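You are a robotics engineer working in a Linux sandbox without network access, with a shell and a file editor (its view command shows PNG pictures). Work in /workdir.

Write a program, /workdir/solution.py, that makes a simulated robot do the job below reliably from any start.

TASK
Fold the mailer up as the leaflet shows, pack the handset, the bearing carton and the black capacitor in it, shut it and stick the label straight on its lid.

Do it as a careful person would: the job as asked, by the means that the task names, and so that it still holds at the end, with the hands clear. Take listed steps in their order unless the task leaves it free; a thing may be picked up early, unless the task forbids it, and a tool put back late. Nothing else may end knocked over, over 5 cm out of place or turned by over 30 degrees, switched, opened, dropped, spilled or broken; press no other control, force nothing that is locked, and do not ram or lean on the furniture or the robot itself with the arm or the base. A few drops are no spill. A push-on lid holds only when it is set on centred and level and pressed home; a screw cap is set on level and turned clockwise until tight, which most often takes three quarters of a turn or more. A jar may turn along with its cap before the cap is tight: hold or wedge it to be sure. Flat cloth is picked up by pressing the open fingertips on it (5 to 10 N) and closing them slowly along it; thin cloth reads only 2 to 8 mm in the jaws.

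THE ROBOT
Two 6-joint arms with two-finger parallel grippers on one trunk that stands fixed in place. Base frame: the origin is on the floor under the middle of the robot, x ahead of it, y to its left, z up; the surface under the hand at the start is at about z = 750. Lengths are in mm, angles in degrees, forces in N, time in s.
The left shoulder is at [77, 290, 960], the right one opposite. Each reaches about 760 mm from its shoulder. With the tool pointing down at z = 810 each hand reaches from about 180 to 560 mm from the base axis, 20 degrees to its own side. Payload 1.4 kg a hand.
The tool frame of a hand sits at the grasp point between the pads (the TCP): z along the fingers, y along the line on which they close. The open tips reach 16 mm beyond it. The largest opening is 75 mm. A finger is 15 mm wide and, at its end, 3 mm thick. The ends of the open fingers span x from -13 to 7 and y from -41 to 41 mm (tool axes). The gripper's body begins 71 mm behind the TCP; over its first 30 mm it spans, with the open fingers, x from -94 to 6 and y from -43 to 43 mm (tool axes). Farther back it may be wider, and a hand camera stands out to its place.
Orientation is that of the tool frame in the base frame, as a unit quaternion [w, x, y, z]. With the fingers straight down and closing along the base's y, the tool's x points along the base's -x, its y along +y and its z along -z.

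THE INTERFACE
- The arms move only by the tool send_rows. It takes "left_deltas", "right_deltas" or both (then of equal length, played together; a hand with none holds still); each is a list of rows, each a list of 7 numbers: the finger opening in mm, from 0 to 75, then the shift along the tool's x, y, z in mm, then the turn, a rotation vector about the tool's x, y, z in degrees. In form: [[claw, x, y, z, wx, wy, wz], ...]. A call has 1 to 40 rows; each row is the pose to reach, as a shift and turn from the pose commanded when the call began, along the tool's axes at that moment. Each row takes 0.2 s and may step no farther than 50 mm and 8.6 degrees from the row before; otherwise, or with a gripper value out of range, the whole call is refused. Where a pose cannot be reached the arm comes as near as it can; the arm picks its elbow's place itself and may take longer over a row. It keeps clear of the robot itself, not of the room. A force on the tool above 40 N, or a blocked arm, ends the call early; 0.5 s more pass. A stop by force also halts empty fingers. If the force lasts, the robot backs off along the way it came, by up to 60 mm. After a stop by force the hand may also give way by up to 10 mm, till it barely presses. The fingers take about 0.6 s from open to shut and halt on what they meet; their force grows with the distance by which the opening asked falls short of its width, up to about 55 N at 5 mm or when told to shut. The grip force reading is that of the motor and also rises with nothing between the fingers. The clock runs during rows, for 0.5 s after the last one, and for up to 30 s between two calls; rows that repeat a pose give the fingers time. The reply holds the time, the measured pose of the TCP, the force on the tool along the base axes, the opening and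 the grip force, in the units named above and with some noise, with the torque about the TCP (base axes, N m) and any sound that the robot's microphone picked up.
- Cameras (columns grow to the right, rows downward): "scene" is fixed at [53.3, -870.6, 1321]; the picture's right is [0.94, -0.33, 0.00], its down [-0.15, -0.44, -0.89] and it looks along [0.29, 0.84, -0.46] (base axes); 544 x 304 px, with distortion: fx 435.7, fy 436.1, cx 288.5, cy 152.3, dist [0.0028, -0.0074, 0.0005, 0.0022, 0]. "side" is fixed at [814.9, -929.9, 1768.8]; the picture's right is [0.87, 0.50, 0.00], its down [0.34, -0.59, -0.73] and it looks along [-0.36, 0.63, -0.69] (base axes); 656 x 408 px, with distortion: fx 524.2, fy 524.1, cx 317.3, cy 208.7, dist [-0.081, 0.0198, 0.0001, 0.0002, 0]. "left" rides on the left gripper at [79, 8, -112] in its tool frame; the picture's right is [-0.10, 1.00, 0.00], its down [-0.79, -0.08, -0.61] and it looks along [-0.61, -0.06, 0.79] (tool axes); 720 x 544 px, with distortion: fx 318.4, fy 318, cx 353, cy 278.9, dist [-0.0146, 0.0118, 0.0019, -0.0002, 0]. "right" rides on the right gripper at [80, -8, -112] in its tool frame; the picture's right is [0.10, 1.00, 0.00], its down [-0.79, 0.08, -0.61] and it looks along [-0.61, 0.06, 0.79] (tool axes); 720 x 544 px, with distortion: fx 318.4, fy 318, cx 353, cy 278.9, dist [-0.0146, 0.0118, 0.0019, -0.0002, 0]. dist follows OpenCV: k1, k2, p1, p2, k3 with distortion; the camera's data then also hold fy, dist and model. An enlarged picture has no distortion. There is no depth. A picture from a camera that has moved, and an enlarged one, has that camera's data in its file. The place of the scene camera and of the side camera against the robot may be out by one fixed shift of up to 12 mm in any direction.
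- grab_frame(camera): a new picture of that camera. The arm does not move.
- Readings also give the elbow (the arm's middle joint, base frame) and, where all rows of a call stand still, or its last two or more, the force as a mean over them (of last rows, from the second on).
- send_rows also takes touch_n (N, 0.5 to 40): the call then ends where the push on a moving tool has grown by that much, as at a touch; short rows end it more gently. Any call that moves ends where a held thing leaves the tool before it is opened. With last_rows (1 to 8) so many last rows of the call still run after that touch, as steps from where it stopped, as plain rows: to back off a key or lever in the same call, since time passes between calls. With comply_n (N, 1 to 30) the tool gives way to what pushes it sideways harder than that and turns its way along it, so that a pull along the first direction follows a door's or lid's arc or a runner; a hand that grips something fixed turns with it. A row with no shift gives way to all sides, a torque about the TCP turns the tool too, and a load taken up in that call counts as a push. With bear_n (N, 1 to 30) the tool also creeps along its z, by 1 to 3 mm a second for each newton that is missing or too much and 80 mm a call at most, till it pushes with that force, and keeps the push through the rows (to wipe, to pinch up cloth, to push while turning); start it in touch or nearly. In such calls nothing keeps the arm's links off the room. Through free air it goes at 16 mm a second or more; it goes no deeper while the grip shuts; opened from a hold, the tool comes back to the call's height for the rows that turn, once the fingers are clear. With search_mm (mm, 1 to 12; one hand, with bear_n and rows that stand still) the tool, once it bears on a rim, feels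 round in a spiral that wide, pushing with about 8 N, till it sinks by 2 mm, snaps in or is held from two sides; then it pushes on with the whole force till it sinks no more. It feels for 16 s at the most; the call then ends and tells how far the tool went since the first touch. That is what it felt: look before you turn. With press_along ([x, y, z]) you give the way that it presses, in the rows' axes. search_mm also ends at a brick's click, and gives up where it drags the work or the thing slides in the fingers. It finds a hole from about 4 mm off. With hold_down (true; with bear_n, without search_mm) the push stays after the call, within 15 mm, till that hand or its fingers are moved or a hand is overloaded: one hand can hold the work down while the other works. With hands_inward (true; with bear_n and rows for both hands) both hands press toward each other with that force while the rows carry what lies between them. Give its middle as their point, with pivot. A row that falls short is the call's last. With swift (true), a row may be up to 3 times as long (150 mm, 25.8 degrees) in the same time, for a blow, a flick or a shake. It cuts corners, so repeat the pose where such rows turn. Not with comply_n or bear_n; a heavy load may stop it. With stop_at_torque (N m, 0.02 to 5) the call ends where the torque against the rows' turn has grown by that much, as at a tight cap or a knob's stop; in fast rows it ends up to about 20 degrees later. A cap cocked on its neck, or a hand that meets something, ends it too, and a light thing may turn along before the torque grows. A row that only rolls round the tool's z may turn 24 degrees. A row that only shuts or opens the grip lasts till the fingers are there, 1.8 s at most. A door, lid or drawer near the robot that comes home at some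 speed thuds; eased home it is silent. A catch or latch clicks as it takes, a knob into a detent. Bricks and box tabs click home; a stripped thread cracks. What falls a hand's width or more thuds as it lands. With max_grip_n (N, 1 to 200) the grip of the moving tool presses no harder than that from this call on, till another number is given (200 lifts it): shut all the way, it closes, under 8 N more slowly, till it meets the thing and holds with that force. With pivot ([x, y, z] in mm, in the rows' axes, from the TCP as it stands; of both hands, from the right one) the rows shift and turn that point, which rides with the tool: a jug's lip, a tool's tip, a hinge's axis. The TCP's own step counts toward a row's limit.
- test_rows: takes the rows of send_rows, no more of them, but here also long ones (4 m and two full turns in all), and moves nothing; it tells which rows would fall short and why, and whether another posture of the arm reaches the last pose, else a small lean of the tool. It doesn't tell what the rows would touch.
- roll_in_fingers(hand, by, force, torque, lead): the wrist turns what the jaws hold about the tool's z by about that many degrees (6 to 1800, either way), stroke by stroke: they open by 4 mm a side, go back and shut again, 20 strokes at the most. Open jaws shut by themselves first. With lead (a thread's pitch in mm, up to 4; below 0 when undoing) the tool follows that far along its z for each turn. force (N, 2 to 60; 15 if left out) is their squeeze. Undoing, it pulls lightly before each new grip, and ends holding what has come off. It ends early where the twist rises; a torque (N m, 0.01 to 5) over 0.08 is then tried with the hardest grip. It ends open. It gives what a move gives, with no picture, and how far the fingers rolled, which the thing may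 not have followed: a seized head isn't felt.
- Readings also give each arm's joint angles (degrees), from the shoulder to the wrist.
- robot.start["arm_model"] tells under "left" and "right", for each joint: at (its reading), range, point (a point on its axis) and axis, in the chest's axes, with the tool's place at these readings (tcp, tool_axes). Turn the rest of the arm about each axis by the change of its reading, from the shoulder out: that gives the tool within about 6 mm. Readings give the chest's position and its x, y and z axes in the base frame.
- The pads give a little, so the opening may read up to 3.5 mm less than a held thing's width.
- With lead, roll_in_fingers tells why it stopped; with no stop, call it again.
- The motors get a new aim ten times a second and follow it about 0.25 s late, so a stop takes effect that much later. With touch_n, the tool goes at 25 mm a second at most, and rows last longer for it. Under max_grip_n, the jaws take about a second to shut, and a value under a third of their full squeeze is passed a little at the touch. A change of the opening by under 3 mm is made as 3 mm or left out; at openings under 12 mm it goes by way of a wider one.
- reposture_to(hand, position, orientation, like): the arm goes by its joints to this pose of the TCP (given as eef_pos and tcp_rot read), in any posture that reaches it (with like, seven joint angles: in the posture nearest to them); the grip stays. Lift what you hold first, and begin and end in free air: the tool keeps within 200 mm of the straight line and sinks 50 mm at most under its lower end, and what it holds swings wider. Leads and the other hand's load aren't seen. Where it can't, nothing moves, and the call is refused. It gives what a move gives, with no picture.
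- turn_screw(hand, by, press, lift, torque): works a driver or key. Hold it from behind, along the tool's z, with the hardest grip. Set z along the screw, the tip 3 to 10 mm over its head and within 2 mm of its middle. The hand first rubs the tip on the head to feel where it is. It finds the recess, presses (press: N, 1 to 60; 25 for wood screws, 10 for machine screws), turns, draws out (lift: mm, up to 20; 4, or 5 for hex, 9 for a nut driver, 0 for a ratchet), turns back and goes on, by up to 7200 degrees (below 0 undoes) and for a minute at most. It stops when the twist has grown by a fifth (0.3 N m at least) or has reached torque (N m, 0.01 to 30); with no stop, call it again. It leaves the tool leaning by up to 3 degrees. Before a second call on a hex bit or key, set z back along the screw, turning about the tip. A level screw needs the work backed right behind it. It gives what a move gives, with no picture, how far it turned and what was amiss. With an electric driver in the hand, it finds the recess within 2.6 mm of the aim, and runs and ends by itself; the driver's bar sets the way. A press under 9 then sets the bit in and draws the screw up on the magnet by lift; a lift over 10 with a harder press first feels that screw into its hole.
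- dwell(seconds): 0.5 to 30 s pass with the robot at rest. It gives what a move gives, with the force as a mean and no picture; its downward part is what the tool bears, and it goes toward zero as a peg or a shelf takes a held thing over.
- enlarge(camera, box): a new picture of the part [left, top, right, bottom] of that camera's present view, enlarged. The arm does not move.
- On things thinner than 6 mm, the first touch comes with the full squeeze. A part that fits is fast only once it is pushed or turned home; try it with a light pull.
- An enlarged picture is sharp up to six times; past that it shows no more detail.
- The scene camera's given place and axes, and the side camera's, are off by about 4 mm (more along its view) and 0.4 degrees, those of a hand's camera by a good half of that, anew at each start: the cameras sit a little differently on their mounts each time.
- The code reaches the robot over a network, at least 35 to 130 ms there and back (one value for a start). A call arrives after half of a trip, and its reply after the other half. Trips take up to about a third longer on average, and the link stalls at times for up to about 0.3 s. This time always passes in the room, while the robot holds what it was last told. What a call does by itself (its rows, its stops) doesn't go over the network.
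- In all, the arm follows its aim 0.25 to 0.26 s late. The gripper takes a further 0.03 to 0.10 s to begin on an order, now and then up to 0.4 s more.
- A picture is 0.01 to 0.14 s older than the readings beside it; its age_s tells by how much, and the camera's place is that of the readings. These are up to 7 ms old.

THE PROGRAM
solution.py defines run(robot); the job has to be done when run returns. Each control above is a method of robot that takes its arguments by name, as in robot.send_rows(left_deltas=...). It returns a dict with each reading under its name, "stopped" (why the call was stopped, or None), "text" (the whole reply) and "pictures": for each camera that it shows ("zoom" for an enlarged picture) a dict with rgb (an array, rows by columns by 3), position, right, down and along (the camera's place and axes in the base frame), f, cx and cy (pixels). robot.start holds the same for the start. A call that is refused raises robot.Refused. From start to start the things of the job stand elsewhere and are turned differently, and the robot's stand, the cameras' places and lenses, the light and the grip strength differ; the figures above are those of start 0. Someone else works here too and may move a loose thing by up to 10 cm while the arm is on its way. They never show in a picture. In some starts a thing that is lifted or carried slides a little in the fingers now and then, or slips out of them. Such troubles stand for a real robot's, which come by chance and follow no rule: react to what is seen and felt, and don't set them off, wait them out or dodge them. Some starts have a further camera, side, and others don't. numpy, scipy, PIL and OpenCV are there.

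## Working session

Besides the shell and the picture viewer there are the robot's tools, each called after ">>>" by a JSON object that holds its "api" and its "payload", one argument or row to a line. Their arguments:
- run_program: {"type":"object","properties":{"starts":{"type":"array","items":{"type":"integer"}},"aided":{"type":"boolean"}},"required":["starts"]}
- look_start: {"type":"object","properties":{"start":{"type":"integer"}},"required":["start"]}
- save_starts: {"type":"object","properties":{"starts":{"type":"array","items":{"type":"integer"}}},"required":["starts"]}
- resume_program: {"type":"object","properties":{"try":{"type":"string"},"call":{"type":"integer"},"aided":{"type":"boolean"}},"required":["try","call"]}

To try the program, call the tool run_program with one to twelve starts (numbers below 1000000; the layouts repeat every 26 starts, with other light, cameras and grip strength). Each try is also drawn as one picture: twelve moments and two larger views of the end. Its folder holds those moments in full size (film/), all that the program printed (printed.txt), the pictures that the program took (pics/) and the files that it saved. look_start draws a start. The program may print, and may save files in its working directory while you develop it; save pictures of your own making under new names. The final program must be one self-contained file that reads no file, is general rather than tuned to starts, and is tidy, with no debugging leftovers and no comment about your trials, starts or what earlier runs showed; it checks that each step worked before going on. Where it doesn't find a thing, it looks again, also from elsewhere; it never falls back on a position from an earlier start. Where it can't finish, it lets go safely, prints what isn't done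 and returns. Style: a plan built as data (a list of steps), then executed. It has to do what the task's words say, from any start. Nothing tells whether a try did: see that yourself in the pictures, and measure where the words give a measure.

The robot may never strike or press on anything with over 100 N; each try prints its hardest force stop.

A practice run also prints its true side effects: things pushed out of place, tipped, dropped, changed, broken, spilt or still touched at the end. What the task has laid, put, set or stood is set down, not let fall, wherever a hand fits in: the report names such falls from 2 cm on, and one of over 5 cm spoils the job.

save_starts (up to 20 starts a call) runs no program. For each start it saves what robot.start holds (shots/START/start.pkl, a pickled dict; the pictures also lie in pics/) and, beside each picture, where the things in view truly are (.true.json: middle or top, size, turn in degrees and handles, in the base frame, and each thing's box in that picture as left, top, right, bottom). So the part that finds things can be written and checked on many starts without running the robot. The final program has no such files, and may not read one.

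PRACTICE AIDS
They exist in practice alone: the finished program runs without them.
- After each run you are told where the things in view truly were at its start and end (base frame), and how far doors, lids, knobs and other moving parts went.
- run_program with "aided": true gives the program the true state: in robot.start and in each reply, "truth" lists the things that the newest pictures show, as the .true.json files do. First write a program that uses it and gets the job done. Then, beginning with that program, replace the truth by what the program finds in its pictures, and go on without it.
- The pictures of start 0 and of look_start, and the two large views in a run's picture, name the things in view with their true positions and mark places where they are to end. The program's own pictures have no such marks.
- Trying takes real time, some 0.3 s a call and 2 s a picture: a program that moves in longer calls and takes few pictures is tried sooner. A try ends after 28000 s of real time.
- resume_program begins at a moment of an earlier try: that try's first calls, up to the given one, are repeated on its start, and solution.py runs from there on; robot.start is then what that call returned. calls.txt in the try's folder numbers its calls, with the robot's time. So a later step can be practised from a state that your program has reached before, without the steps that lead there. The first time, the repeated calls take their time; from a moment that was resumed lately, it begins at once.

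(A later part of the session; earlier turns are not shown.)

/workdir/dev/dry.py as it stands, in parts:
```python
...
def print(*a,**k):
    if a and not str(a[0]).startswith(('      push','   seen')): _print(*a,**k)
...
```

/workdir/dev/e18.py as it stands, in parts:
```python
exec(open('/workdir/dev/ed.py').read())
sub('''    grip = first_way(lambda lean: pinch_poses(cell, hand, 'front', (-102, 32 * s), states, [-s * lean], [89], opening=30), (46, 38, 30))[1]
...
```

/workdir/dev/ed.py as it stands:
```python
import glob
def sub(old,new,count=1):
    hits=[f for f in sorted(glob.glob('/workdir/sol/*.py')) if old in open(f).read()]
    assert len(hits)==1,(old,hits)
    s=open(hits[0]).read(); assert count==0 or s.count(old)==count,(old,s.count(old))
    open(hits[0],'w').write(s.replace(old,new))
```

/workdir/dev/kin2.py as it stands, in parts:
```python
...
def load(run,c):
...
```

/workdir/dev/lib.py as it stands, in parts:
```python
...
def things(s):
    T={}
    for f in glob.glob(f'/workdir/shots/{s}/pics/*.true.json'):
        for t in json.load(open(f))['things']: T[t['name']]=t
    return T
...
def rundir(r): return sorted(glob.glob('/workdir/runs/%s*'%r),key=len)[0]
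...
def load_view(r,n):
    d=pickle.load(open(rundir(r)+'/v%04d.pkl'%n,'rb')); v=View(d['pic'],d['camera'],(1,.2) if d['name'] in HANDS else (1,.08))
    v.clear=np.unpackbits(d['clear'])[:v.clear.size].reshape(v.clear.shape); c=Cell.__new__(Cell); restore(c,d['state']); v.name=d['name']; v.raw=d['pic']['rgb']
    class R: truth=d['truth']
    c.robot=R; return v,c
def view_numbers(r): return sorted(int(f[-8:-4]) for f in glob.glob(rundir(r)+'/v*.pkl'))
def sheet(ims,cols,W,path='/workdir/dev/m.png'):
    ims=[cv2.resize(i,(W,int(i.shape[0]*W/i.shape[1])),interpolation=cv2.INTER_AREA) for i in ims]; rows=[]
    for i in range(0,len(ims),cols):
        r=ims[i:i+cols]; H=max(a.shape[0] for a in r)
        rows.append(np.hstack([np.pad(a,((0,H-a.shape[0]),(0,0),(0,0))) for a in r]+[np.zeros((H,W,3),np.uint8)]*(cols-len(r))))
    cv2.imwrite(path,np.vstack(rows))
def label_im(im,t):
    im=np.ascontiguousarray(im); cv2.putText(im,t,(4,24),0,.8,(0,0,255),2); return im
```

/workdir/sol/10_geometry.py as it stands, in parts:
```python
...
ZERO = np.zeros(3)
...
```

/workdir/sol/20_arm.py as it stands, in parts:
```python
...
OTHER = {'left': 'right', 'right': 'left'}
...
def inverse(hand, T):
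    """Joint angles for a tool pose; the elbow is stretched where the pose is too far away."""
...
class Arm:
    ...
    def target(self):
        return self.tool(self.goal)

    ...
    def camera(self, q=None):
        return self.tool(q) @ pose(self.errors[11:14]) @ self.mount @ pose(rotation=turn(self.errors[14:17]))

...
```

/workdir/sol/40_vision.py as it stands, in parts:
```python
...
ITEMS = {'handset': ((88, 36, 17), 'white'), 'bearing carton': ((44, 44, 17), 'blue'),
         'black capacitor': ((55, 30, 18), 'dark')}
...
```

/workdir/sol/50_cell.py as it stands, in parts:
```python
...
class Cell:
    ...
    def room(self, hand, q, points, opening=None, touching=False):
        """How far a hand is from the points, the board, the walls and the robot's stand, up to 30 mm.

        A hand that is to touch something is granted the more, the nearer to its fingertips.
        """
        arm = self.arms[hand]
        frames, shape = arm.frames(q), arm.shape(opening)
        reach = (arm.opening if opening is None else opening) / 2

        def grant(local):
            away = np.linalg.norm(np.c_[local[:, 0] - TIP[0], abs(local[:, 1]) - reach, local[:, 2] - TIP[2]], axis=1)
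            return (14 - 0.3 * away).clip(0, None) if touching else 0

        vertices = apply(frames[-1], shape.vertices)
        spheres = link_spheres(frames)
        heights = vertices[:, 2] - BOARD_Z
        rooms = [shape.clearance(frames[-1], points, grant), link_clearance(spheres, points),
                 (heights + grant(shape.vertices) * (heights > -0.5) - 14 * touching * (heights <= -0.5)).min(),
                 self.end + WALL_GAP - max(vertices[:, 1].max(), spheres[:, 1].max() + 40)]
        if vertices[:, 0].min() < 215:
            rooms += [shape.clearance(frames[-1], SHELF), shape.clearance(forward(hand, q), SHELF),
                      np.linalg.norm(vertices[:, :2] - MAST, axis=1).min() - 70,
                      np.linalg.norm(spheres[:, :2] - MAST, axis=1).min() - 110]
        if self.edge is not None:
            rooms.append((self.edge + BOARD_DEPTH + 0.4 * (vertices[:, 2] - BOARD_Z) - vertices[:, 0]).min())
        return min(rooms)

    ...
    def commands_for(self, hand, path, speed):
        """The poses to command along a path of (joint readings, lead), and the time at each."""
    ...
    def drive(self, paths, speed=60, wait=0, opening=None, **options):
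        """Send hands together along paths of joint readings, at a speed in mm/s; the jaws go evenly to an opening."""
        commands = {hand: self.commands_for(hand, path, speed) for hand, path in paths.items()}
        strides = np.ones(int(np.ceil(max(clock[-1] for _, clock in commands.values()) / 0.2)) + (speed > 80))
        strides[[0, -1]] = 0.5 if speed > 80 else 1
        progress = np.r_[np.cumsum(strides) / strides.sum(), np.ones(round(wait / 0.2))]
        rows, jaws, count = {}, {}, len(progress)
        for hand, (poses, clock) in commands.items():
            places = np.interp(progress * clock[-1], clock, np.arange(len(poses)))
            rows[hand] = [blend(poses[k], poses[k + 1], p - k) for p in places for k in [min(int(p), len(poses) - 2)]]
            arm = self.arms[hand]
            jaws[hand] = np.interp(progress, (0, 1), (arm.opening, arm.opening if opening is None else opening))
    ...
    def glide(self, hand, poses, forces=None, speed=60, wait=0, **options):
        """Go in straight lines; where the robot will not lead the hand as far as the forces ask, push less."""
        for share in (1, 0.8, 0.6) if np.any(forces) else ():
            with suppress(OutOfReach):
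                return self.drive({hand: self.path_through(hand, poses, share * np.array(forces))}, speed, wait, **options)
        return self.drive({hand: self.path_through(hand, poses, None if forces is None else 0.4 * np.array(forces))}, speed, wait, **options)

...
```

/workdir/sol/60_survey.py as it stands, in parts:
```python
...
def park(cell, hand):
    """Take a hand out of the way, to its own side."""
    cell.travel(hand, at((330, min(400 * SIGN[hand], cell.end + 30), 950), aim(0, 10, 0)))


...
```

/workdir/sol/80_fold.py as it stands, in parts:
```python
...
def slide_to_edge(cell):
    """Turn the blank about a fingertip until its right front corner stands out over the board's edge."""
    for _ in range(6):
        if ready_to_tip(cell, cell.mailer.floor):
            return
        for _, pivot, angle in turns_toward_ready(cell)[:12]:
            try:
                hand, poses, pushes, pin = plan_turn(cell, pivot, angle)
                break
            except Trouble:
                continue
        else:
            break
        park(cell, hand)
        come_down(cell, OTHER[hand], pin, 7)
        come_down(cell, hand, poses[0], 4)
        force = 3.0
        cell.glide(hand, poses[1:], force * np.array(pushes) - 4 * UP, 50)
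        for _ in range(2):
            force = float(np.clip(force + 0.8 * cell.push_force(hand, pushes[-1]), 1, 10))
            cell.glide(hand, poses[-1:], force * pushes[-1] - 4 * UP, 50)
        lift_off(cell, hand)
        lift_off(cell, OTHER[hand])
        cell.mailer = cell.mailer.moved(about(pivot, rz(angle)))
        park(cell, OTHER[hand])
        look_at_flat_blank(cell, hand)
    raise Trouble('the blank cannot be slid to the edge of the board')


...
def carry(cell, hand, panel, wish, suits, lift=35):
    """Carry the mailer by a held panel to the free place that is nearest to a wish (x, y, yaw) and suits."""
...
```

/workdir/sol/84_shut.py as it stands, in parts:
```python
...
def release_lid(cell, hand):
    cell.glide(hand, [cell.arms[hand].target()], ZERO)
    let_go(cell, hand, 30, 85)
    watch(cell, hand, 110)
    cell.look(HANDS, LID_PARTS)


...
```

```bash
cd /workdir && cat > dev/e19.py <<'E'
exec(open('/workdir/dev/ed.py').read())
sub('''        commands = {hand: self.commands_for(hand, path, speed) for hand, path in paths.items()}
''','''        before = {hand: (arm.lead, arm.opening) for hand, arm in self.arms.items()}
        commands = {hand: self.commands_for(hand, path, speed) for hand, path in paths.items()}
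''')
sub('''                    arm = self.arms[hand]
                    arm.goal = inverse(hand, arm.command) - arm.lead
''','''                    arm = self.arms[hand]
                    arm.lead, arm.opening = before[hand]
                    arm.goal = inverse(hand, arm.command) - arm.lead
''')
sub('''        cell.glide(hand, [cell.arms[hand].target()], ZERO)
        carry(cell, hand, 'front',''','''        park(cell, OTHER[hand])
        cell.glide(hand, [cell.arms[hand].target()], ZERO)
        carry(cell, hand, 'front',''')
E
python3 dev/e19.py; cat sol/60_survey.py; cat sol/84_shut.py
```

```text
# ---------------------------------------------------------------------------- getting to know the place

STATIONS = 7


def park(cell, hand):
    """Take a hand out of the way, to its own side."""
    cell.travel(hand, at((330, min(400 * SIGN[hand], cell.end + 30), 950), aim(0, 10, 0)))


def find_mailer(cell):
    """Find the flat blank roughly, in the first pictures or else from above the board."""
    views = [View(picture) for picture in cell.robot.start['pictures'].values()]
    cell.mailer = Mailer(lying(450, 0, 0))
    for hand in (*HANDS, None):
        floor = find_blank(views, range(-180, 180, 4))
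        if floor is not None:
            cell.mailer, cell.end = Mailer(floor), floor[1, 3] + 370
            return
        if hand:
            cell.travel(hand, cell.vantage(hand, np.array([450, 150 * SIGN[hand], BOARD_Z]), 330))
            views = [cell.view(hand)]
    raise Trouble('the blank is not to be seen')


def calibration_poses(cell, hand):
    """Poses that show the blank from as many different postures as can be."""
    arm, points = cell.arms[hand], cell.obstacles(hand)
    random = np.random.default_rng(1)
    options = []
    for _ in range(3000):
        R = aim(random.uniform(-180, 180), random.uniform(0, 50), random.uniform(-180, 180))
        target = cell.mailer.point('floor', *random.uniform((-20, -70), (130, 70)))
        q = arm.readings_for(at(target - random.uniform(270, 340) * R @ SIGHT, R, arm.mount[:3, 3]))
        if (R @ SIGHT)[2] < -0.72 and joint_margin(q) > 8 and cell.room(hand, q, points) > 25:
            options.append(q)
            if len(options) == 90:
                break
    chosen = [arm.goal]
    while options and len(chosen) <= STATIONS:
        novelty = [min(np.linalg.norm((q - p) * (1, 1, 1, 1, 1, 0.5)) for p in chosen) for q in options]
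        chosen.append(options.pop(np.argmax(novelty)))
    return [arm.tool(q) for q in sorted(chosen[1:], key=lambda q: q[5])]


def calibrate_arms(cell):
    """Learn each arm's errors from how its camera sees the flat blank."""
    sightings, shifts = [], {}
    for hand in ('right', 'left'):
        park(cell, hand)
    for hand, arm in cell.arms.items():
        views = []
        for T in calibration_poses(cell, hand):
            cell.travel(hand, T, 75)
            view = cell.view(hand)
            view.doubt = (25, 5)
            views.append(view)
            floor = find_blank([view], cell.mailer.yaw() + np.arange(-12, 13, 3))
            if floor is not None:
                seen, share = fit_mailer([view], Mailer(floor), np.full(6, 1e-3), {}, (30, 20, 12, 8, 5, 3, 3))
                if share > 0.6:
                    sightings.append((hand, arm.joints, inv(seen.floor) @ view.camera))
        if sum(sighting[0] == hand for sighting in sightings) < 4:
            raise Trouble(f'the {hand} camera sees too little of the blank')
        shifts[hand] = fingertip_shift(views, arm)
        park(cell, hand)
    floor, misfit = calibrate(cell.arms, sightings, shifts, cell.mailer.floor)
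    if misfit > 1.5:
        raise Trouble('the pictures of the blank do not agree')
    cell.mailer = Mailer(floor)
    for camera in cell.fixed:
        view = cell.view(camera)
        given, view.doubt = view.camera, (14, 0.6)
        if fit_mailer([view], cell.mailer, np.full(6, 1e-3), {}, (45, 30, 20, 12, 8, 5, 3, 3))[1] > 0.6:
            cell.corrections[camera] = view.camera @ inv(given)


def views_from_above(cell, hand, spots):
    """One more picture each time, from above the next spot."""
    views = []
    for x, y in spots:
        with suppress(Trouble):
            cell.travel(hand, cell.vantage(hand, np.array([x, y, BOARD_Z]), 310, heading=0, lean=15))
            views.append(cell.view(hand))
            yield views


def on_board(cell):
    return lambda x, y: (cell.edge - 10 < x) & (x < cell.edge + BOARD_DEPTH) & (y < cell.end + 10)


def spot_item(cell, name, views, near=None, radius=0, z=BOARD_Z):
    """Look for an item near a point, where its outline is enough to tell it, or else anywhere on the board."""
    size, colour = ITEMS[name]
    board = corners((cell.edge + 4, cell.edge + BOARD_DEPTH - 6), (cell.end - 650, cell.end - 4), (BOARD_Z,))[[0, 1, 3, 2]]
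    away = lambda point, x, y: np.hypot(x - point[0], y - point[1])

    def allowed(x, y):
        free = np.all([away(T[:2, 3], x, y) > 24 for other, T in cell.items.items() if other != name], axis=0)
        return free & (on_board(cell)(x, y) if near is None else away(near, x, y) < radius + size[0] / 2)

    T, match = find_block([view.within(board) for view in views], colour, size, z, allowed, 0.15 * (near is None))
    if match > 0.4:
        cell.items[name] = T
    return match > 0.4


def find_items(cell):
    """Find the board's near edge and the three items."""
    x, y = cell.mailer.point('back', 83, 0)[:2]
    for views in views_from_above(cell, 'left', np.add((x, y), [(-120, 300), (-20, 380), (-20, 200), (-150, 450), (-150, 100)])):
        cell.edge = cell.edge or find_board_edge(views, y + 150)
        cell.end = max(cell.end, find_board_end(views[-1]))
        if cell.edge and len(views) > 1 and all([spot_item(cell, name, views) for name in ITEMS]):
            return park(cell, 'left')
    raise Trouble('not all items are to be seen')


def spot_label(cell, views):
    label, match = find_block(views, 'white', (LABEL, LABEL, 0), LABEL_Z, on_board(cell))
    if match > 0.4:
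        cell.label = pose(label[:3, 3], rz(wrap(yaw_of(label), 90)))
    return match > 0.4


def find_label(cell):
    near = cell.mailer.point('back', 83, 0) + (-60, -320, 0) if cell.label is None else cell.label[:3, 3]
    for views in views_from_above(cell, 'right', near[:2] + [(0, 0), (-70, 70), (-40, -100), (60, 120)]):
        if len(views) > 1 and spot_label(cell, views):
            cell.unseen = NOTHING
            return
    raise Trouble('the label is not to be seen')


def survey(cell):
    find_items(cell)
    find_label(cell)
    park(cell, 'right')
# ---------------------------------------------------------------------------- shutting the lid

LID_PARTS = {'back': 2, 'lid': 4, 'tuck': 4, 'left wing': 4, 'right wing': 4}
FLAPS = {'tuck': ((273, -38), 60, 48), 'left wing': ((180, 118), 92, 85), 'right wing': ((180, -118), 92, 85)}
FLAP_LEANS = (30, 45, 57, 70, 82)


def look_at_box(cell):
    for hand in HANDS:
        watch(cell, hand)
    cell.look(HANDS, {'front': 2} | LID_PARTS, (12, 12, 0.3, 0.2, 0.2, 6))


def hold_lid(cell, hand, panel):
    """Steady the upright lid, through its flat wing or by its folded tuck, and press the box onto the board."""
    s, opening = SIGN[hand], 36 if panel == 'tuck' else 58
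    if panel == 'tuck':
        bends = cell.mailer.angles['tuck'] - np.array([0, 8, 16])
        grip = pinch_poses(cell, hand, 'tuck', (253, 15 * s), [cell.mailer], 180 + s * np.arange(0, 51, 10), list(bends),
                           opening=opening)[1]
    else:
        bends = [95 - cell.mailer.angles['back']]
        grip = pinch_poses(cell, hand, 'lid', (180, 74 * s), [cell.mailer], -s * np.arange(90, 141, 10), bends, opening=opening,
                           through=(panel,))[1]
        cell.mailer = cell.mailer.folded({'lid': bends[0]})
    pinch(cell, hand, grip, opening)
    cell.grip(hand, 0, 45)
    cell.glide(hand, [grip], -9 * UP)
    cell.look(HANDS, LID_PARTS, (3, 3, 1, 1, 1, 2))


def fold_flap(cell, hand, flap):
    """Fold a flap of the lid over till it stays where it will go into the box."""
    fold_over(cell, hand, flap, *FLAPS[flap], LID_PARTS, leans=FLAP_LEANS, height=110)


def release_lid(cell, hand):
    cell.glide(hand, [cell.arms[hand].target()], ZERO)
    let_go(cell, hand, 30, 85)
    watch(cell, hand, 110)
    cell.look(HANDS, LID_PARTS)


LID_MOMENT = 150                        # N mm
LID_SPOT, TUCK_SPOT = 180, 272          # near its hinge, the push on the lid also presses the box onto the board
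AJAR, DIPPED, SHUT = 54, 68, 91         # the lid before and after the tuck's edge passes the front wall, and home
TUCKED = 114


def tuck_poses(cell, hand, box):
    """How to push the tuck in under the lid that stands ajar; the last state is that after the lid has dipped."""
    states = stages(box, 'tuck', TUCKED, 15)
    states.append(states[-1].folded({'lid': DIPPED}))
    spots = [(TUCK_SPOT - 14 * (state is states[-1]), 10 * SIGN[hand]) for state in states]
    forces = push_forces(states, 'tuck', spots[0])
    return sweep_poses(cell, hand, 'tuck', spots, states, forces, (30, 45, 57)), forces, states


def plan_shutting(cell):
    """Which hand presses the lid down and how; the other one first keeps the box from sliding along, then tucks."""
    box = cell.mailer
    ajar = box.folded({'lid': max(AJAR, box.angles['lid'] + 2)})
    states = stages(box, 'lid', ajar.angles['lid'], 15) + [ajar.folded({'lid': lid, 'tuck': 100}) for lid in (DIPPED, SHUT)]
    places = [np.interp(state.angles['lid'], (0, AJAR), (210, LID_SPOT)) for state in states]
    forces = [state.poses['lid'][:3, 2] * LID_MOMENT / (x - 118) for state, x in zip(states, places)]
    for hand in nearer_first(box.floor[:3, 3]):
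        other, s = OTHER[hand], SIGN[hand]
        with suppress(Trouble):
            tucking = swept_by(cell, other, tuck_poses(cell, other, ajar)[0])
            poses = sweep_poses(cell, hand, 'lid', [(x, 10 * s) for x in places], states, forces, beside=tucking)[:-2]
            stop = sweep_poses(cell, other, 'front', (-102, -18 * s), [ajar], [ZERO], (45, 57, 70), beside=swept_by(cell, hand, poses))
            return hand, poses, forces[:-2], stop, ajar
    raise Trouble('the hands have no room to shut the lid')


def look_at_lid(cell):
    cell.look(HANDS, {'lid': 6, 'tuck': 8, 'front': 2, 'back': 1}, (6, 6, 0.5, 1, 1, 3))


def turn_on(cell, hand, panel, angle, force):
    """Turn a panel further with the fingertips that rest on it."""
    box, arm = cell.mailer, cell.arms[hand]
    spot = apply(inv(box.poses[panel]), arm.tip())
    states = stages(box, panel, angle, 12)[1:]
    poses = [pose(state.point(panel, *spot) - arm.tip()) @ arm.tool() for state in states]
    push_through(cell, hand, poses, [force * state.poses[panel][:3, 2] for state in states], 40, 4)
    cell.mailer = states[-1]


def bring_to(cell, hand, panel, angle, force, within=3):
    """Turn a panel of the lid on till it is seen at an angle."""
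    for _ in range(3):
        if abs(cell.mailer.angles[panel] - angle) < within:
            return
        turn_on(cell, hand, panel, angle, force)
        look_at_lid(cell)
    if abs(cell.mailer.angles[panel] - angle) > 1.6 * within:
        raise Trouble(f'the {panel} does not follow the {hand} hand')


def lower_lid(cell):
    """Press the lid down till it stands ajar; gives the hand that holds it there."""
    hand, poses, forces, stop, ajar = plan_shutting(cell)
    other = OTHER[hand]
    cell.approach(other, stop[0], 0)
    cell.glide(other, stop[1:])
    cell.settle(other)
    cell.travel(hand, poses[0], 0)
    cell.glide(hand, poses[1:3])
    cell.glide(other, stop[-1:], 1.5 * ajar.floor[:3, 0])
    push_through(cell, hand, poses[3:], forces[1:], 40, 4)
    cell.mailer = ajar
    cell.glide(other, stop[1::-1], ZERO)
    watch(cell, other, 70)
    look_at_lid(cell)
    bring_to(cell, hand, 'lid', AJAR, 2)
    return hand


def shut_lid(cell):
    """Lower the lid with one hand, steer its tuck in behind the front wall with the other, and push it home."""
    if cell.mailer.angles['lid'] > DIPPED - 4:
        return
    hand = lower_lid(cell)
    other = OTHER[hand]
    poses, forces, states = tuck_poses(cell, other, cell.mailer)
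    cell.travel(other, poses[0], 0)
    cell.glide(other, poses[1:3])
    push_through(cell, other, poses[3:-1], forces[1:-1], 40, 4)
    cell.mailer = states[-2]
    look_at_lid(cell)
    bring_to(cell, other, 'tuck', TUCKED, 2.5)
    bring_to(cell, hand, 'lid', DIPPED, 4)
    cell.glide(other, [backed(pose(-8 * cell.mailer.floor[:3, 0]) @ cell.arms[other].target(), 40)], ZERO)
    watch(cell, other, 70)
    push_home(cell, hand)


def push_home(cell, hand):
    turn_on(cell, hand, 'lid', SHUT, 3)
    cell.mailer = cell.mailer.folded({'tuck': 89})
    cell.glide(hand, [cell.arms[hand].target()], -6 * UP, wait=4)
    lift_off(cell, hand, 50)
    watch(cell, hand)
    cell.look(HANDS, {'lid': 8}, (8, 8, 0.5, 0.5, 0.5, 4))


def press_lid(cell):
    """Push the lid home again if it has risen."""
    box = cell.mailer
    if DIPPED - 4 < box.angles['lid'] < SHUT - 3:
        hand = nearer_first(box.floor[:3, 3])[0]
        come_down(cell, hand, pin_pose(cell, hand, [box.point('lid', 205, 0, -CARD / 2)], without=('lid',)), 1, most=25)
        push_home(cell, hand)
```

```bash
cd /workdir && cat dev/f5.py; cat dev/lib.py | head -60; grep -n "def find_block" -A42 sol/40_vision.py; grep -n "def find_board_end" -B22 -A22 sol/40_vision.py
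```

```text
# regression: item finding on the survey views of earlier runs
exec(open('/workdir/dev/lib.py').read())
_fb=find_block; LAST=[0]
def find_block(*a):
    r=_fb(*a); LAST[0]=r; return r
for d in sorted(glob.glob('/workdir/runs/%s_start*'%sys.argv[1])):
    r=os.path.basename(d)
    if not os.path.exists(d+'/ck02.pkl'): continue
    n0=pickle.load(open(d+'/ck02.pkl','rb'))['n']; n1=pickle.load(open(d+'/ck03.pkl','rb'))['n'] if os.path.exists(d+'/ck03.pkl') else 70
    V=[load_view(r,n) for n in view_numbers(r) if n0<n<=n1]; c=V[-1][1]; T=things(int(r.split('start')[1])%26); W=c.to_world
    c.edge=c.edge or 242; out=[]; t=time.time(); c.items={}
    L=[v for v,_ in V if v.name=='left'][:5]
    for vs in ([L[:1],L[:2]] if len(L)<3 else [L[:1],L[:2],L[:3]]):
      for n,(size,col) in ITEMS.items():
        spot_item(c,n,vs); P,m=LAST[0]; true=apply(W,T[n]['centre'])
        seen=sum(int(v.sees(true[None])[0]) for v in vs)
        out.append('%s(%d) -'%(n[:1],seen) if P is None else '%s(%d) %.2f %.0f %.0f'%(n[:2],seen,m,np.linalg.norm(P[:2,3]-true[:2]),wrap(yaw_of(P)-T[n]['yaw'],90)))
      out.append('|')
    R=[v for v,_ in V if v.name=='right']
    if R:
        spot_label(c,R); P,m=LAST[0]; out.append('label %.2f %.0f %.0f'%(m,np.linalg.norm(P[:2,3]-apply(W,T['label']['centre'])[:2]),wrap(yaw_of(P),90)))
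    print(r,*out,'%.0fs'%(time.time()-t),flush=True)
import glob,pickle,json,sys,time
for f in sorted(glob.glob('/workdir/sol/*.py')): exec(compile(open(f).read(),f,'exec'))
np.set_printoptions(precision=2,suppress=True,linewidth=200)
def things(s):
    T={}
    for f in glob.glob(f'/workdir/shots/{s}/pics/*.true.json'):
        for t in json.load(open(f))['things']: T[t['name']]=t
    return T
def start(s): return pickle.load(open(f'/workdir/shots/{s}/start.pkl','rb'))
def rpose(r,h):
    w,x,y,z=r[h+'_tcp_rot']; return pose(r[h+'_eef_pos'],Rotation.from_quat([x,y,z,w]).as_matrix())
def overlay(v,m,path=None):
    im=(v.rgb[:,:,::-1]*(0.6+0.4*v.clear[...,None])).clip(0,255).astype(np.uint8).copy()
    pts,px,n,pan,bk=expected_edges(v,m)
    for u,b in zip(px,bk): cv2.circle(im,(int(round(u[0]*4)),int(round(u[1]*4))),4,(255,0,0) if b else (0,0,255),-1,8,2)
    if path: cv2.imwrite(path,im)
    return im
exec(open('/workdir/dev/harness.py').read().split('def run(robot)')[0].replace('Cell.view=spy_view',''))
np.set_printoptions(precision=1,suppress=True,linewidth=200)
def rundir(r): return sorted(glob.glob('/workdir/runs/%s*'%r),key=len)[0]
def load_cell(r,k):
    c=Cell.__new__(Cell); restore(c,pickle.load(open(rundir(r)+'/ck%02d.pkl'%k,'rb'))['state']); return c
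def load_view(r,n):
    d=pickle.load(open(rundir(r)+'/v%04d.pkl'%n,'rb')); v=View(d['pic'],d['camera'],(1,.2) if d['name'] in HANDS else (1,.08))
    v.clear=np.unpackbits(d['clear'])[:v.clear.size].reshape(v.clear.shape); c=Cell.__new__(Cell); restore(c,d['state']); v.name=d['name']; v.raw=d['pic']['rgb']
    class R: truth=d['truth']
    c.robot=R; return v,c
def view_numbers(r): return sorted(int(f[-8:-4]) for f in glob.glob(rundir(r)+'/v*.pkl'))
def sheet(ims,cols,W,path='/workdir/dev/m.png'):
    ims=[cv2.resize(i,(W,int(i.shape[0]*W/i.shape[1])),interpolation=cv2.INTER_AREA) for i in ims]; rows=[]
    for i in range(0,len(ims),cols):
        r=ims[i:i+cols]; H=max(a.shape[0] for a in r)
        rows.append(np.hstack([np.pad(a,((0,H-a.shape[0]),(0,0),(0,0))) for a in r]+[np.zeros((H,W,3),np.uint8)]*(cols-len(r))))
    cv2.imwrite(path,np.vstack(rows))
def label_im(im,t):
    im=np.ascontiguousarray(im); cv2.putText(im,t,(4,24),0,.8,(0,0,255),2); return im
306:def find_block(views, colour, size, z, allowed, least_colour=0.15, step=3):
307-    """The pose of a block that stands at height z, and how well its outline matches; glare may hide most of its colour."""
308-    kind = 'thing' if size[2] else colour
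309-    plans = lambda name: np.array([view.plan(getattr(view, name), z + 0.8 * size[2], step) for view in views])
310-    share = lambda name: plans(name).sum(0) / np.maximum(plans('clear').sum(0), 1)
311-    tone = plans(colour).max(0)
312-    grid = np.meshgrid(np.arange(*MAP_X, step), np.arange(*MAP_Y, step), indexing='ij')
313-    evidence = np.where(allowed(*grid), (tone + share(kind)) / 2, 0) - (share('board') + share('card')) / 3
314-    outline = corners((-size[0] / 2, size[0] / 2), (-size[1] / 2, size[1] / 2), (0,))[[0, 1, 3, 2]]
315-    found = [(0.0, None, 0.0)]
316-    for _ in range(4):
317-        score, x, y, yaw = match_outlines(evidence, step, [outline], range(-90, 90, 10), 12)
318-        covered = np.hypot(grid[0] - x, grid[1] - y) < size[1] / 2
319-        evidence[covered] = -1
320-        if score > 0 and allowed(x, y) and tone[covered].mean() >= least_colour:
321-            T, match = refind_block(views, size, pose((x, y, z), rz(yaw)), kind, 6)
322-            found.append((match + tone[covered].mean() / 2, T, match))
323-    return max(found, key=lambda entry: entry[0])[1:]
324-
325-
326-def refind_block(views, size, T, colour='thing', doubt=16):
327-    """The pose of a block that is about where it should be, and how well it matches."""
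328-    place = lambda p: T @ pose((p[0], p[1], 0), rz(p[2]))
329-    score = lambda p: match_solid(views, colour, solid_of(size, place(p)))
330-    shifts = spaced(-doubt, doubt, 8)
331-    found, value = climb(score, max(product(shifts, shifts, (-14, 0, 14)), key=score), (4, 4, 6), 5)
332-    return place(found), value
333-
334-
335-def find_board_end(view):
336-    """The farthest y at which the board is seen."""
337-    return MAP_Y[0] + 3 * np.flatnonzero(view.plan(view.board, BOARD_Z, 3).sum(0) > 20).max(initial=0)
338-
339-
340-def find_board_edge(views, y):
341-    """The x of the board's near edge around y."""
342-    found = []
343-    for view in views:
344-        board, clear = view.plan(view.board, BOARD_Z, 1.5), view.plan(view.clear & ~view.card, BOARD_Z, 1.5)
345-        columns = slice(int((y - 300 - MAP_Y[0]) / 1.5), int((y + 300 - MAP_Y[0]) / 1.5))
346-        board, clear = board[:, columns], clear[:, columns]
347-        rise = cv2.filter2D(board, -1, np.r_[-np.ones(6), 0, np.ones(6)][:, None]) / 6
348-        rise *= cv2.erode(clear, np.ones((13, 1))) > 0.99
313-    evidence = np.where(allowed(*grid), (tone + share(kind)) / 2, 0) - (share('board') + share('card')) / 3
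314-    outline = corners((-size[0] / 2, size[0] / 2), (-size[1] / 2, size[1] / 2), (0,))[[0, 1, 3, 2]]
315-    found = [(0.0, None, 0.0)]
316-    for _ in range(4):
317-        score, x, y, yaw = match_outlines(evidence, step, [outline], range(-90, 90, 10), 12)
318-        covered = np.hypot(grid[0] - x, grid[1] - y) < size[1] / 2
319-        evidence[covered] = -1
320-        if score > 0 and allowed(x, y) and tone[covered].mean() >= least_colour:
321-            T, match = refind_block(views, size, pose((x, y, z), rz(yaw)), kind, 6)
322-            found.append((match + tone[covered].mean() / 2, T, match))
323-    return max(found, key=lambda entry: entry[0])[1:]
324-
325-
326-def refind_block(views, size, T, colour='thing', doubt=16):
327-    """The pose of a block that is about where it should be, and how well it matches."""
328-    place = lambda p: T @ pose((p[0], p[1], 0), rz(p[2]))
329-    score = lambda p: match_solid(views, colour, solid_of(size, place(p)))
330-    shifts = spaced(-doubt, doubt, 8)
331-    found, value = climb(score, max(product(shifts, shifts, (-14, 0, 14)), key=score), (4, 4, 6), 5)
332-    return place(found), value
333-
334-
335:def find_board_end(view):
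336-    """The farthest y at which the board is seen."""
337-    return MAP_Y[0] + 3 * np.flatnonzero(view.plan(view.board, BOARD_Z, 3).sum(0) > 20).max(initial=0)
338-
339-
340-def find_board_edge(views, y):
341-    """The x of the board's near edge around y."""
342-    found = []
343-    for view in views:
344-        board, clear = view.plan(view.board, BOARD_Z, 1.5), view.plan(view.clear & ~view.card, BOARD_Z, 1.5)
345-        columns = slice(int((y - 300 - MAP_Y[0]) / 1.5), int((y + 300 - MAP_Y[0]) / 1.5))
346-        board, clear = board[:, columns], clear[:, columns]
347-        rise = cv2.filter2D(board, -1, np.r_[-np.ones(6), 0, np.ones(6)][:, None]) / 6
348-        rise *= cv2.erode(clear, np.ones((13, 1))) > 0.99
349-        rise *= np.cumsum(board, axis=0) < 8
350-        found += [row for row, value in zip(rise.argmax(0), rise.max(0)) if value > 0.8]
351-    return MAP_X[0] + 1.5 * (np.median(found) + 0.5) if len(found) > 40 else None
```

```bash
cd /workdir && cat > dev/f12.py <<'E'
exec(open('/workdir/dev/lib.py').read())
for s in range(26):
    T=things(s); L=T['label']['centre']; e=L[0]-178; end=L[1]+760
    m=[t for n,t in T.items() if 'mailer' in n][0]
    print(s,'edge %.0f end %.0f'%(e,end),'blank',np.round(np.array(m['centre'][:2])-(e,end)),round(m['yaw']),' '.join('%s(%.0f %.0f)'%(n[:2],T[n]['centre'][0]-e,T[n]['centre'][1]-end) for n in ITEMS if n in T))
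E
python3 dev/f12.py; OMP_NUM_THREADS=1 python3 dev/f5.py '077' | cut -c1-220
```

```text
0 edge 199 end 350 blank [ 138. -440.] -90 ha(58 -61) be(141 -52) bl(215 -92)
1 edge 249 end 392 blank [ 138. -440.] -90 ha(229 -190) be(26 -214) bl(159 -97)
2 edge 299 end 500 blank [ 138. -440.] -90 ha(236 -138) be(112 -171) bl(47 -255)
3 edge 199 end 400 blank [ 138. -440.] -90 ha(156 -83) be(40 -222) bl(40 -80)
4 edge 299 end 450 blank [ 138. -440.] -90 ha(121 -54) be(21 -236) bl(187 -146)
5 edge 249 end 350 blank [ 138. -440.] -90 ha(15 -116) be(29 -237) bl(140 -100)
6 edge 249 end 500 blank [ 138. -440.] -90 ha(230 -92) be(10 -134) bl(77 -58)
7 edge 199 end 350 blank [ 125. -469.] -74 ha(230 -190) be(205 -100) bl(38 -61)
8 edge 299 end 400 blank [ 138. -440.] -90 ha(172 -159) be(67 -173) bl(70 -84)
9 edge 349 end 450 blank [ 138. -440.] -90 ha(220 -144) be(20 -64) bl(123 -63)
10 edge 299 end 350 blank [ 166. -450.] -54 ha(157 -56) be(54 -193) bl(139 -153)
11 edge 199 end 500 blank [ 138. -440.] -90 ha(230 -190) be(51 -106) bl(183 -74)
12 edge 249 end 300 blank [ 219. -372.] -161 ha(233 -147) be(12 -126) bl(45 -239)
13 edge 249 end 400 blank [ 138. -440.] -90 ha(191 -173) be(31 -120) bl(35 -252)
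14 edge 299 end 450 blank [ 138. -440.] -90 ha(179 -191) be(156 -68) bl(55 -68)
15 edge 249 end 400 blank [ 138. -440.] -90 ha(55 -168) be(202 -102) bl(34 -74)
16 edge 249 end 400 blank [ 138. -440.] -90 ha(81 -66) be(226 -182) bl(241 -114)
17 edge 249 end 450 blank [ 138. -440.] -90 ha(182 -163) be(10 -251) bl(223 -263)
18 edge 249 end 450 blank [ 138. -440.] -90 ha(230 -190) be(23 -85) bl(32 -225)
19 edge 299 end 350 blank [ 138. -440.] -90 ha(134 -148) be(15 -199) bl(149 -64)
20 edge 249 end 300 blank [ 147. -435.] -63 ha(213 -88) be(70 -173) bl(26 -62)
21 edge 249 end 450 blank [ 138. -440.] -90 ha(238 -118) be(50 -91) bl(223 -206)
22 edge 349 end 450 blank [ 138. -440.] -90 ha(146 -52) be(116 -184) bl(195 -142)
23 edge 249 end 450 blank [ 211. -516.] -25 ha(139 -161) be(26 -60) bl(228 -104)
24 edge 349 end 450 blank [ 138. -440.] -90 ha(199 -149) be(15 -183) bl(62 -62)
25 edge 299 end 450 blank [ 138. -440.] -90 ha(228 -146) be(78 -70) bl(38 -220)
077_start0 ha(1) 0.87 1 0 be(1) 0.84 1 0 bl(1) 0.64 9 -1 | ha(1) 0.83 1 0 be(2) 0.75 1 -0 bl(2) 0.55 2 2 | label 0.83 1 0 4s
077_start1 ha(1) 0.78 1 -1 be(1) 0.67 2 -2 bl(1) 0.81 1 -2 | ha(2) 0.76 1 -1 be(2) 0.62 3 -0 bl(2) 0.74 2 -1 | label 0.89 1 0 4s
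077_start11 ha(1) 0.65 2 -1 be(1) 0.63 5 -0 bl(1) 0.52 2 5 | ha(2) 0.59 1 -6 be(2) 0.66 2 -1 bl(2) 0.77 3 -1 | label 0.88 1 -0 4s
077_start12 ha(1) 0.81 3 -1 be(1) 0.34 7 -12 bl(1) 0.52 7 -1 | ha(2) 0.64 2 0 be(1) 0.34 7 -12 bl(1) 0.52 7 -1 | ha(3) 0.65 2 0 be(1) 0.26 9 34 bl(1) 0.52 7 -1 | label 0.83 5 0 6s
077_start17 ha(1) 0.80 0 0 b(1) - b(0) - | ha(2) 0.84 0 -2 be(1) 0.83 1 -2 b(0) - | ha(3) 0.83 1 -0 be(2) 0.82 1 -2 bl(1) 0.67 3 -0 | label 0.80 1 -0 6s
077_start2 ha(1) 0.78 4 0 be(1) 0.91 2 -1 b(1) - | ha(2) 0.78 4 0 be(2) 0.80 2 -1 bl(2) 0.09 34 5 | ha(3) 0.77 3 0 be(3) 0.77 2 -1 bl(3) 0.60 2 1 | label 0.82 1 0 6s
077_start20 ha(1) 0.82 1 -0 be(1) 0.76 1 -2 bl(1) 0.38 399 -4 | ha(2) 0.79 1 -0 be(2) 0.69 3 -2 bl(1) 0.40 3 -7 | ha(3) 0.80 1 -0 be(2) 0.68 2 -1 bl(1) 0.40 3 -7 | 5s
077_start22 ha(1) 0.78 1 -1 be(1) 0.81 2 -1 bl(1) 0.67 5 -4 | ha(2) 0.85 2 -1 be(2) 0.75 2 -1 bl(2) 0.72 5 -1 | label 0.76 2 0 4s
077_start23 ha(1) 0.86 1 -1 be(1) 0.77 1 1 bl(1) 0.71 2 -3 | ha(2) 0.76 1 -1 be(1) 0.77 1 1 bl(2) 0.66 1 -1 | label 0.91 1 0 4s
077_start3 ha(1) 0.69 2 1 be(1) 0.82 0 0 bl(1) 0.60 5 -0 | ha(2) 0.66 2 -0 be(1) 0.82 0 0 bl(2) 0.51 3 -0 | ha(3) 0.74 1 -0 be(1) 0.76 1 0 bl(3) 0.53 2 -1 | label 0.86 0 0 6s
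077_start5 ha(1) 0.66 1 -0 be(1) 0.64 4 -1 bl(1) 0.79 1 -1 | ha(1) 0.66 1 -0 be(1) 0.64 4 -1 bl(2) 0.75 1 -0 | label 0.81 1 0 4s
077_start7 ha(1) 0.64 3 -2 be(1) 0.88 2 0 bl(1) 0.62 3 -0 | ha(2) 0.55 1 -4 be(2) 0.80 2 1 bl(1) 0.62 3 -0 | label 0.71 2 0 4s
```

```bash
cd /workdir && cat > dev/f13.py <<'E'
exec(open('/workdir/dev/lib.py').read())
ims=[]
for r in sys.argv[1:]:
    d=rundir(r); n0=pickle.load(open(d+'/ck02.pkl','rb'))['n']
    V=[load_view(r,n)[0] for n in view_numbers(r) if n>n0][:5]
    ims+=[label_im((v.raw[:,:,::-1]*(0.5+0.5*v.clear[...,None])).astype(np.uint8),str(v.camera[:3,3].round())) for v in V if v.name=='left'][:4]
sheet(ims,4,480)
E
python3 dev/f13.py 077_start12 077_start20
```

```text
(no output)
```

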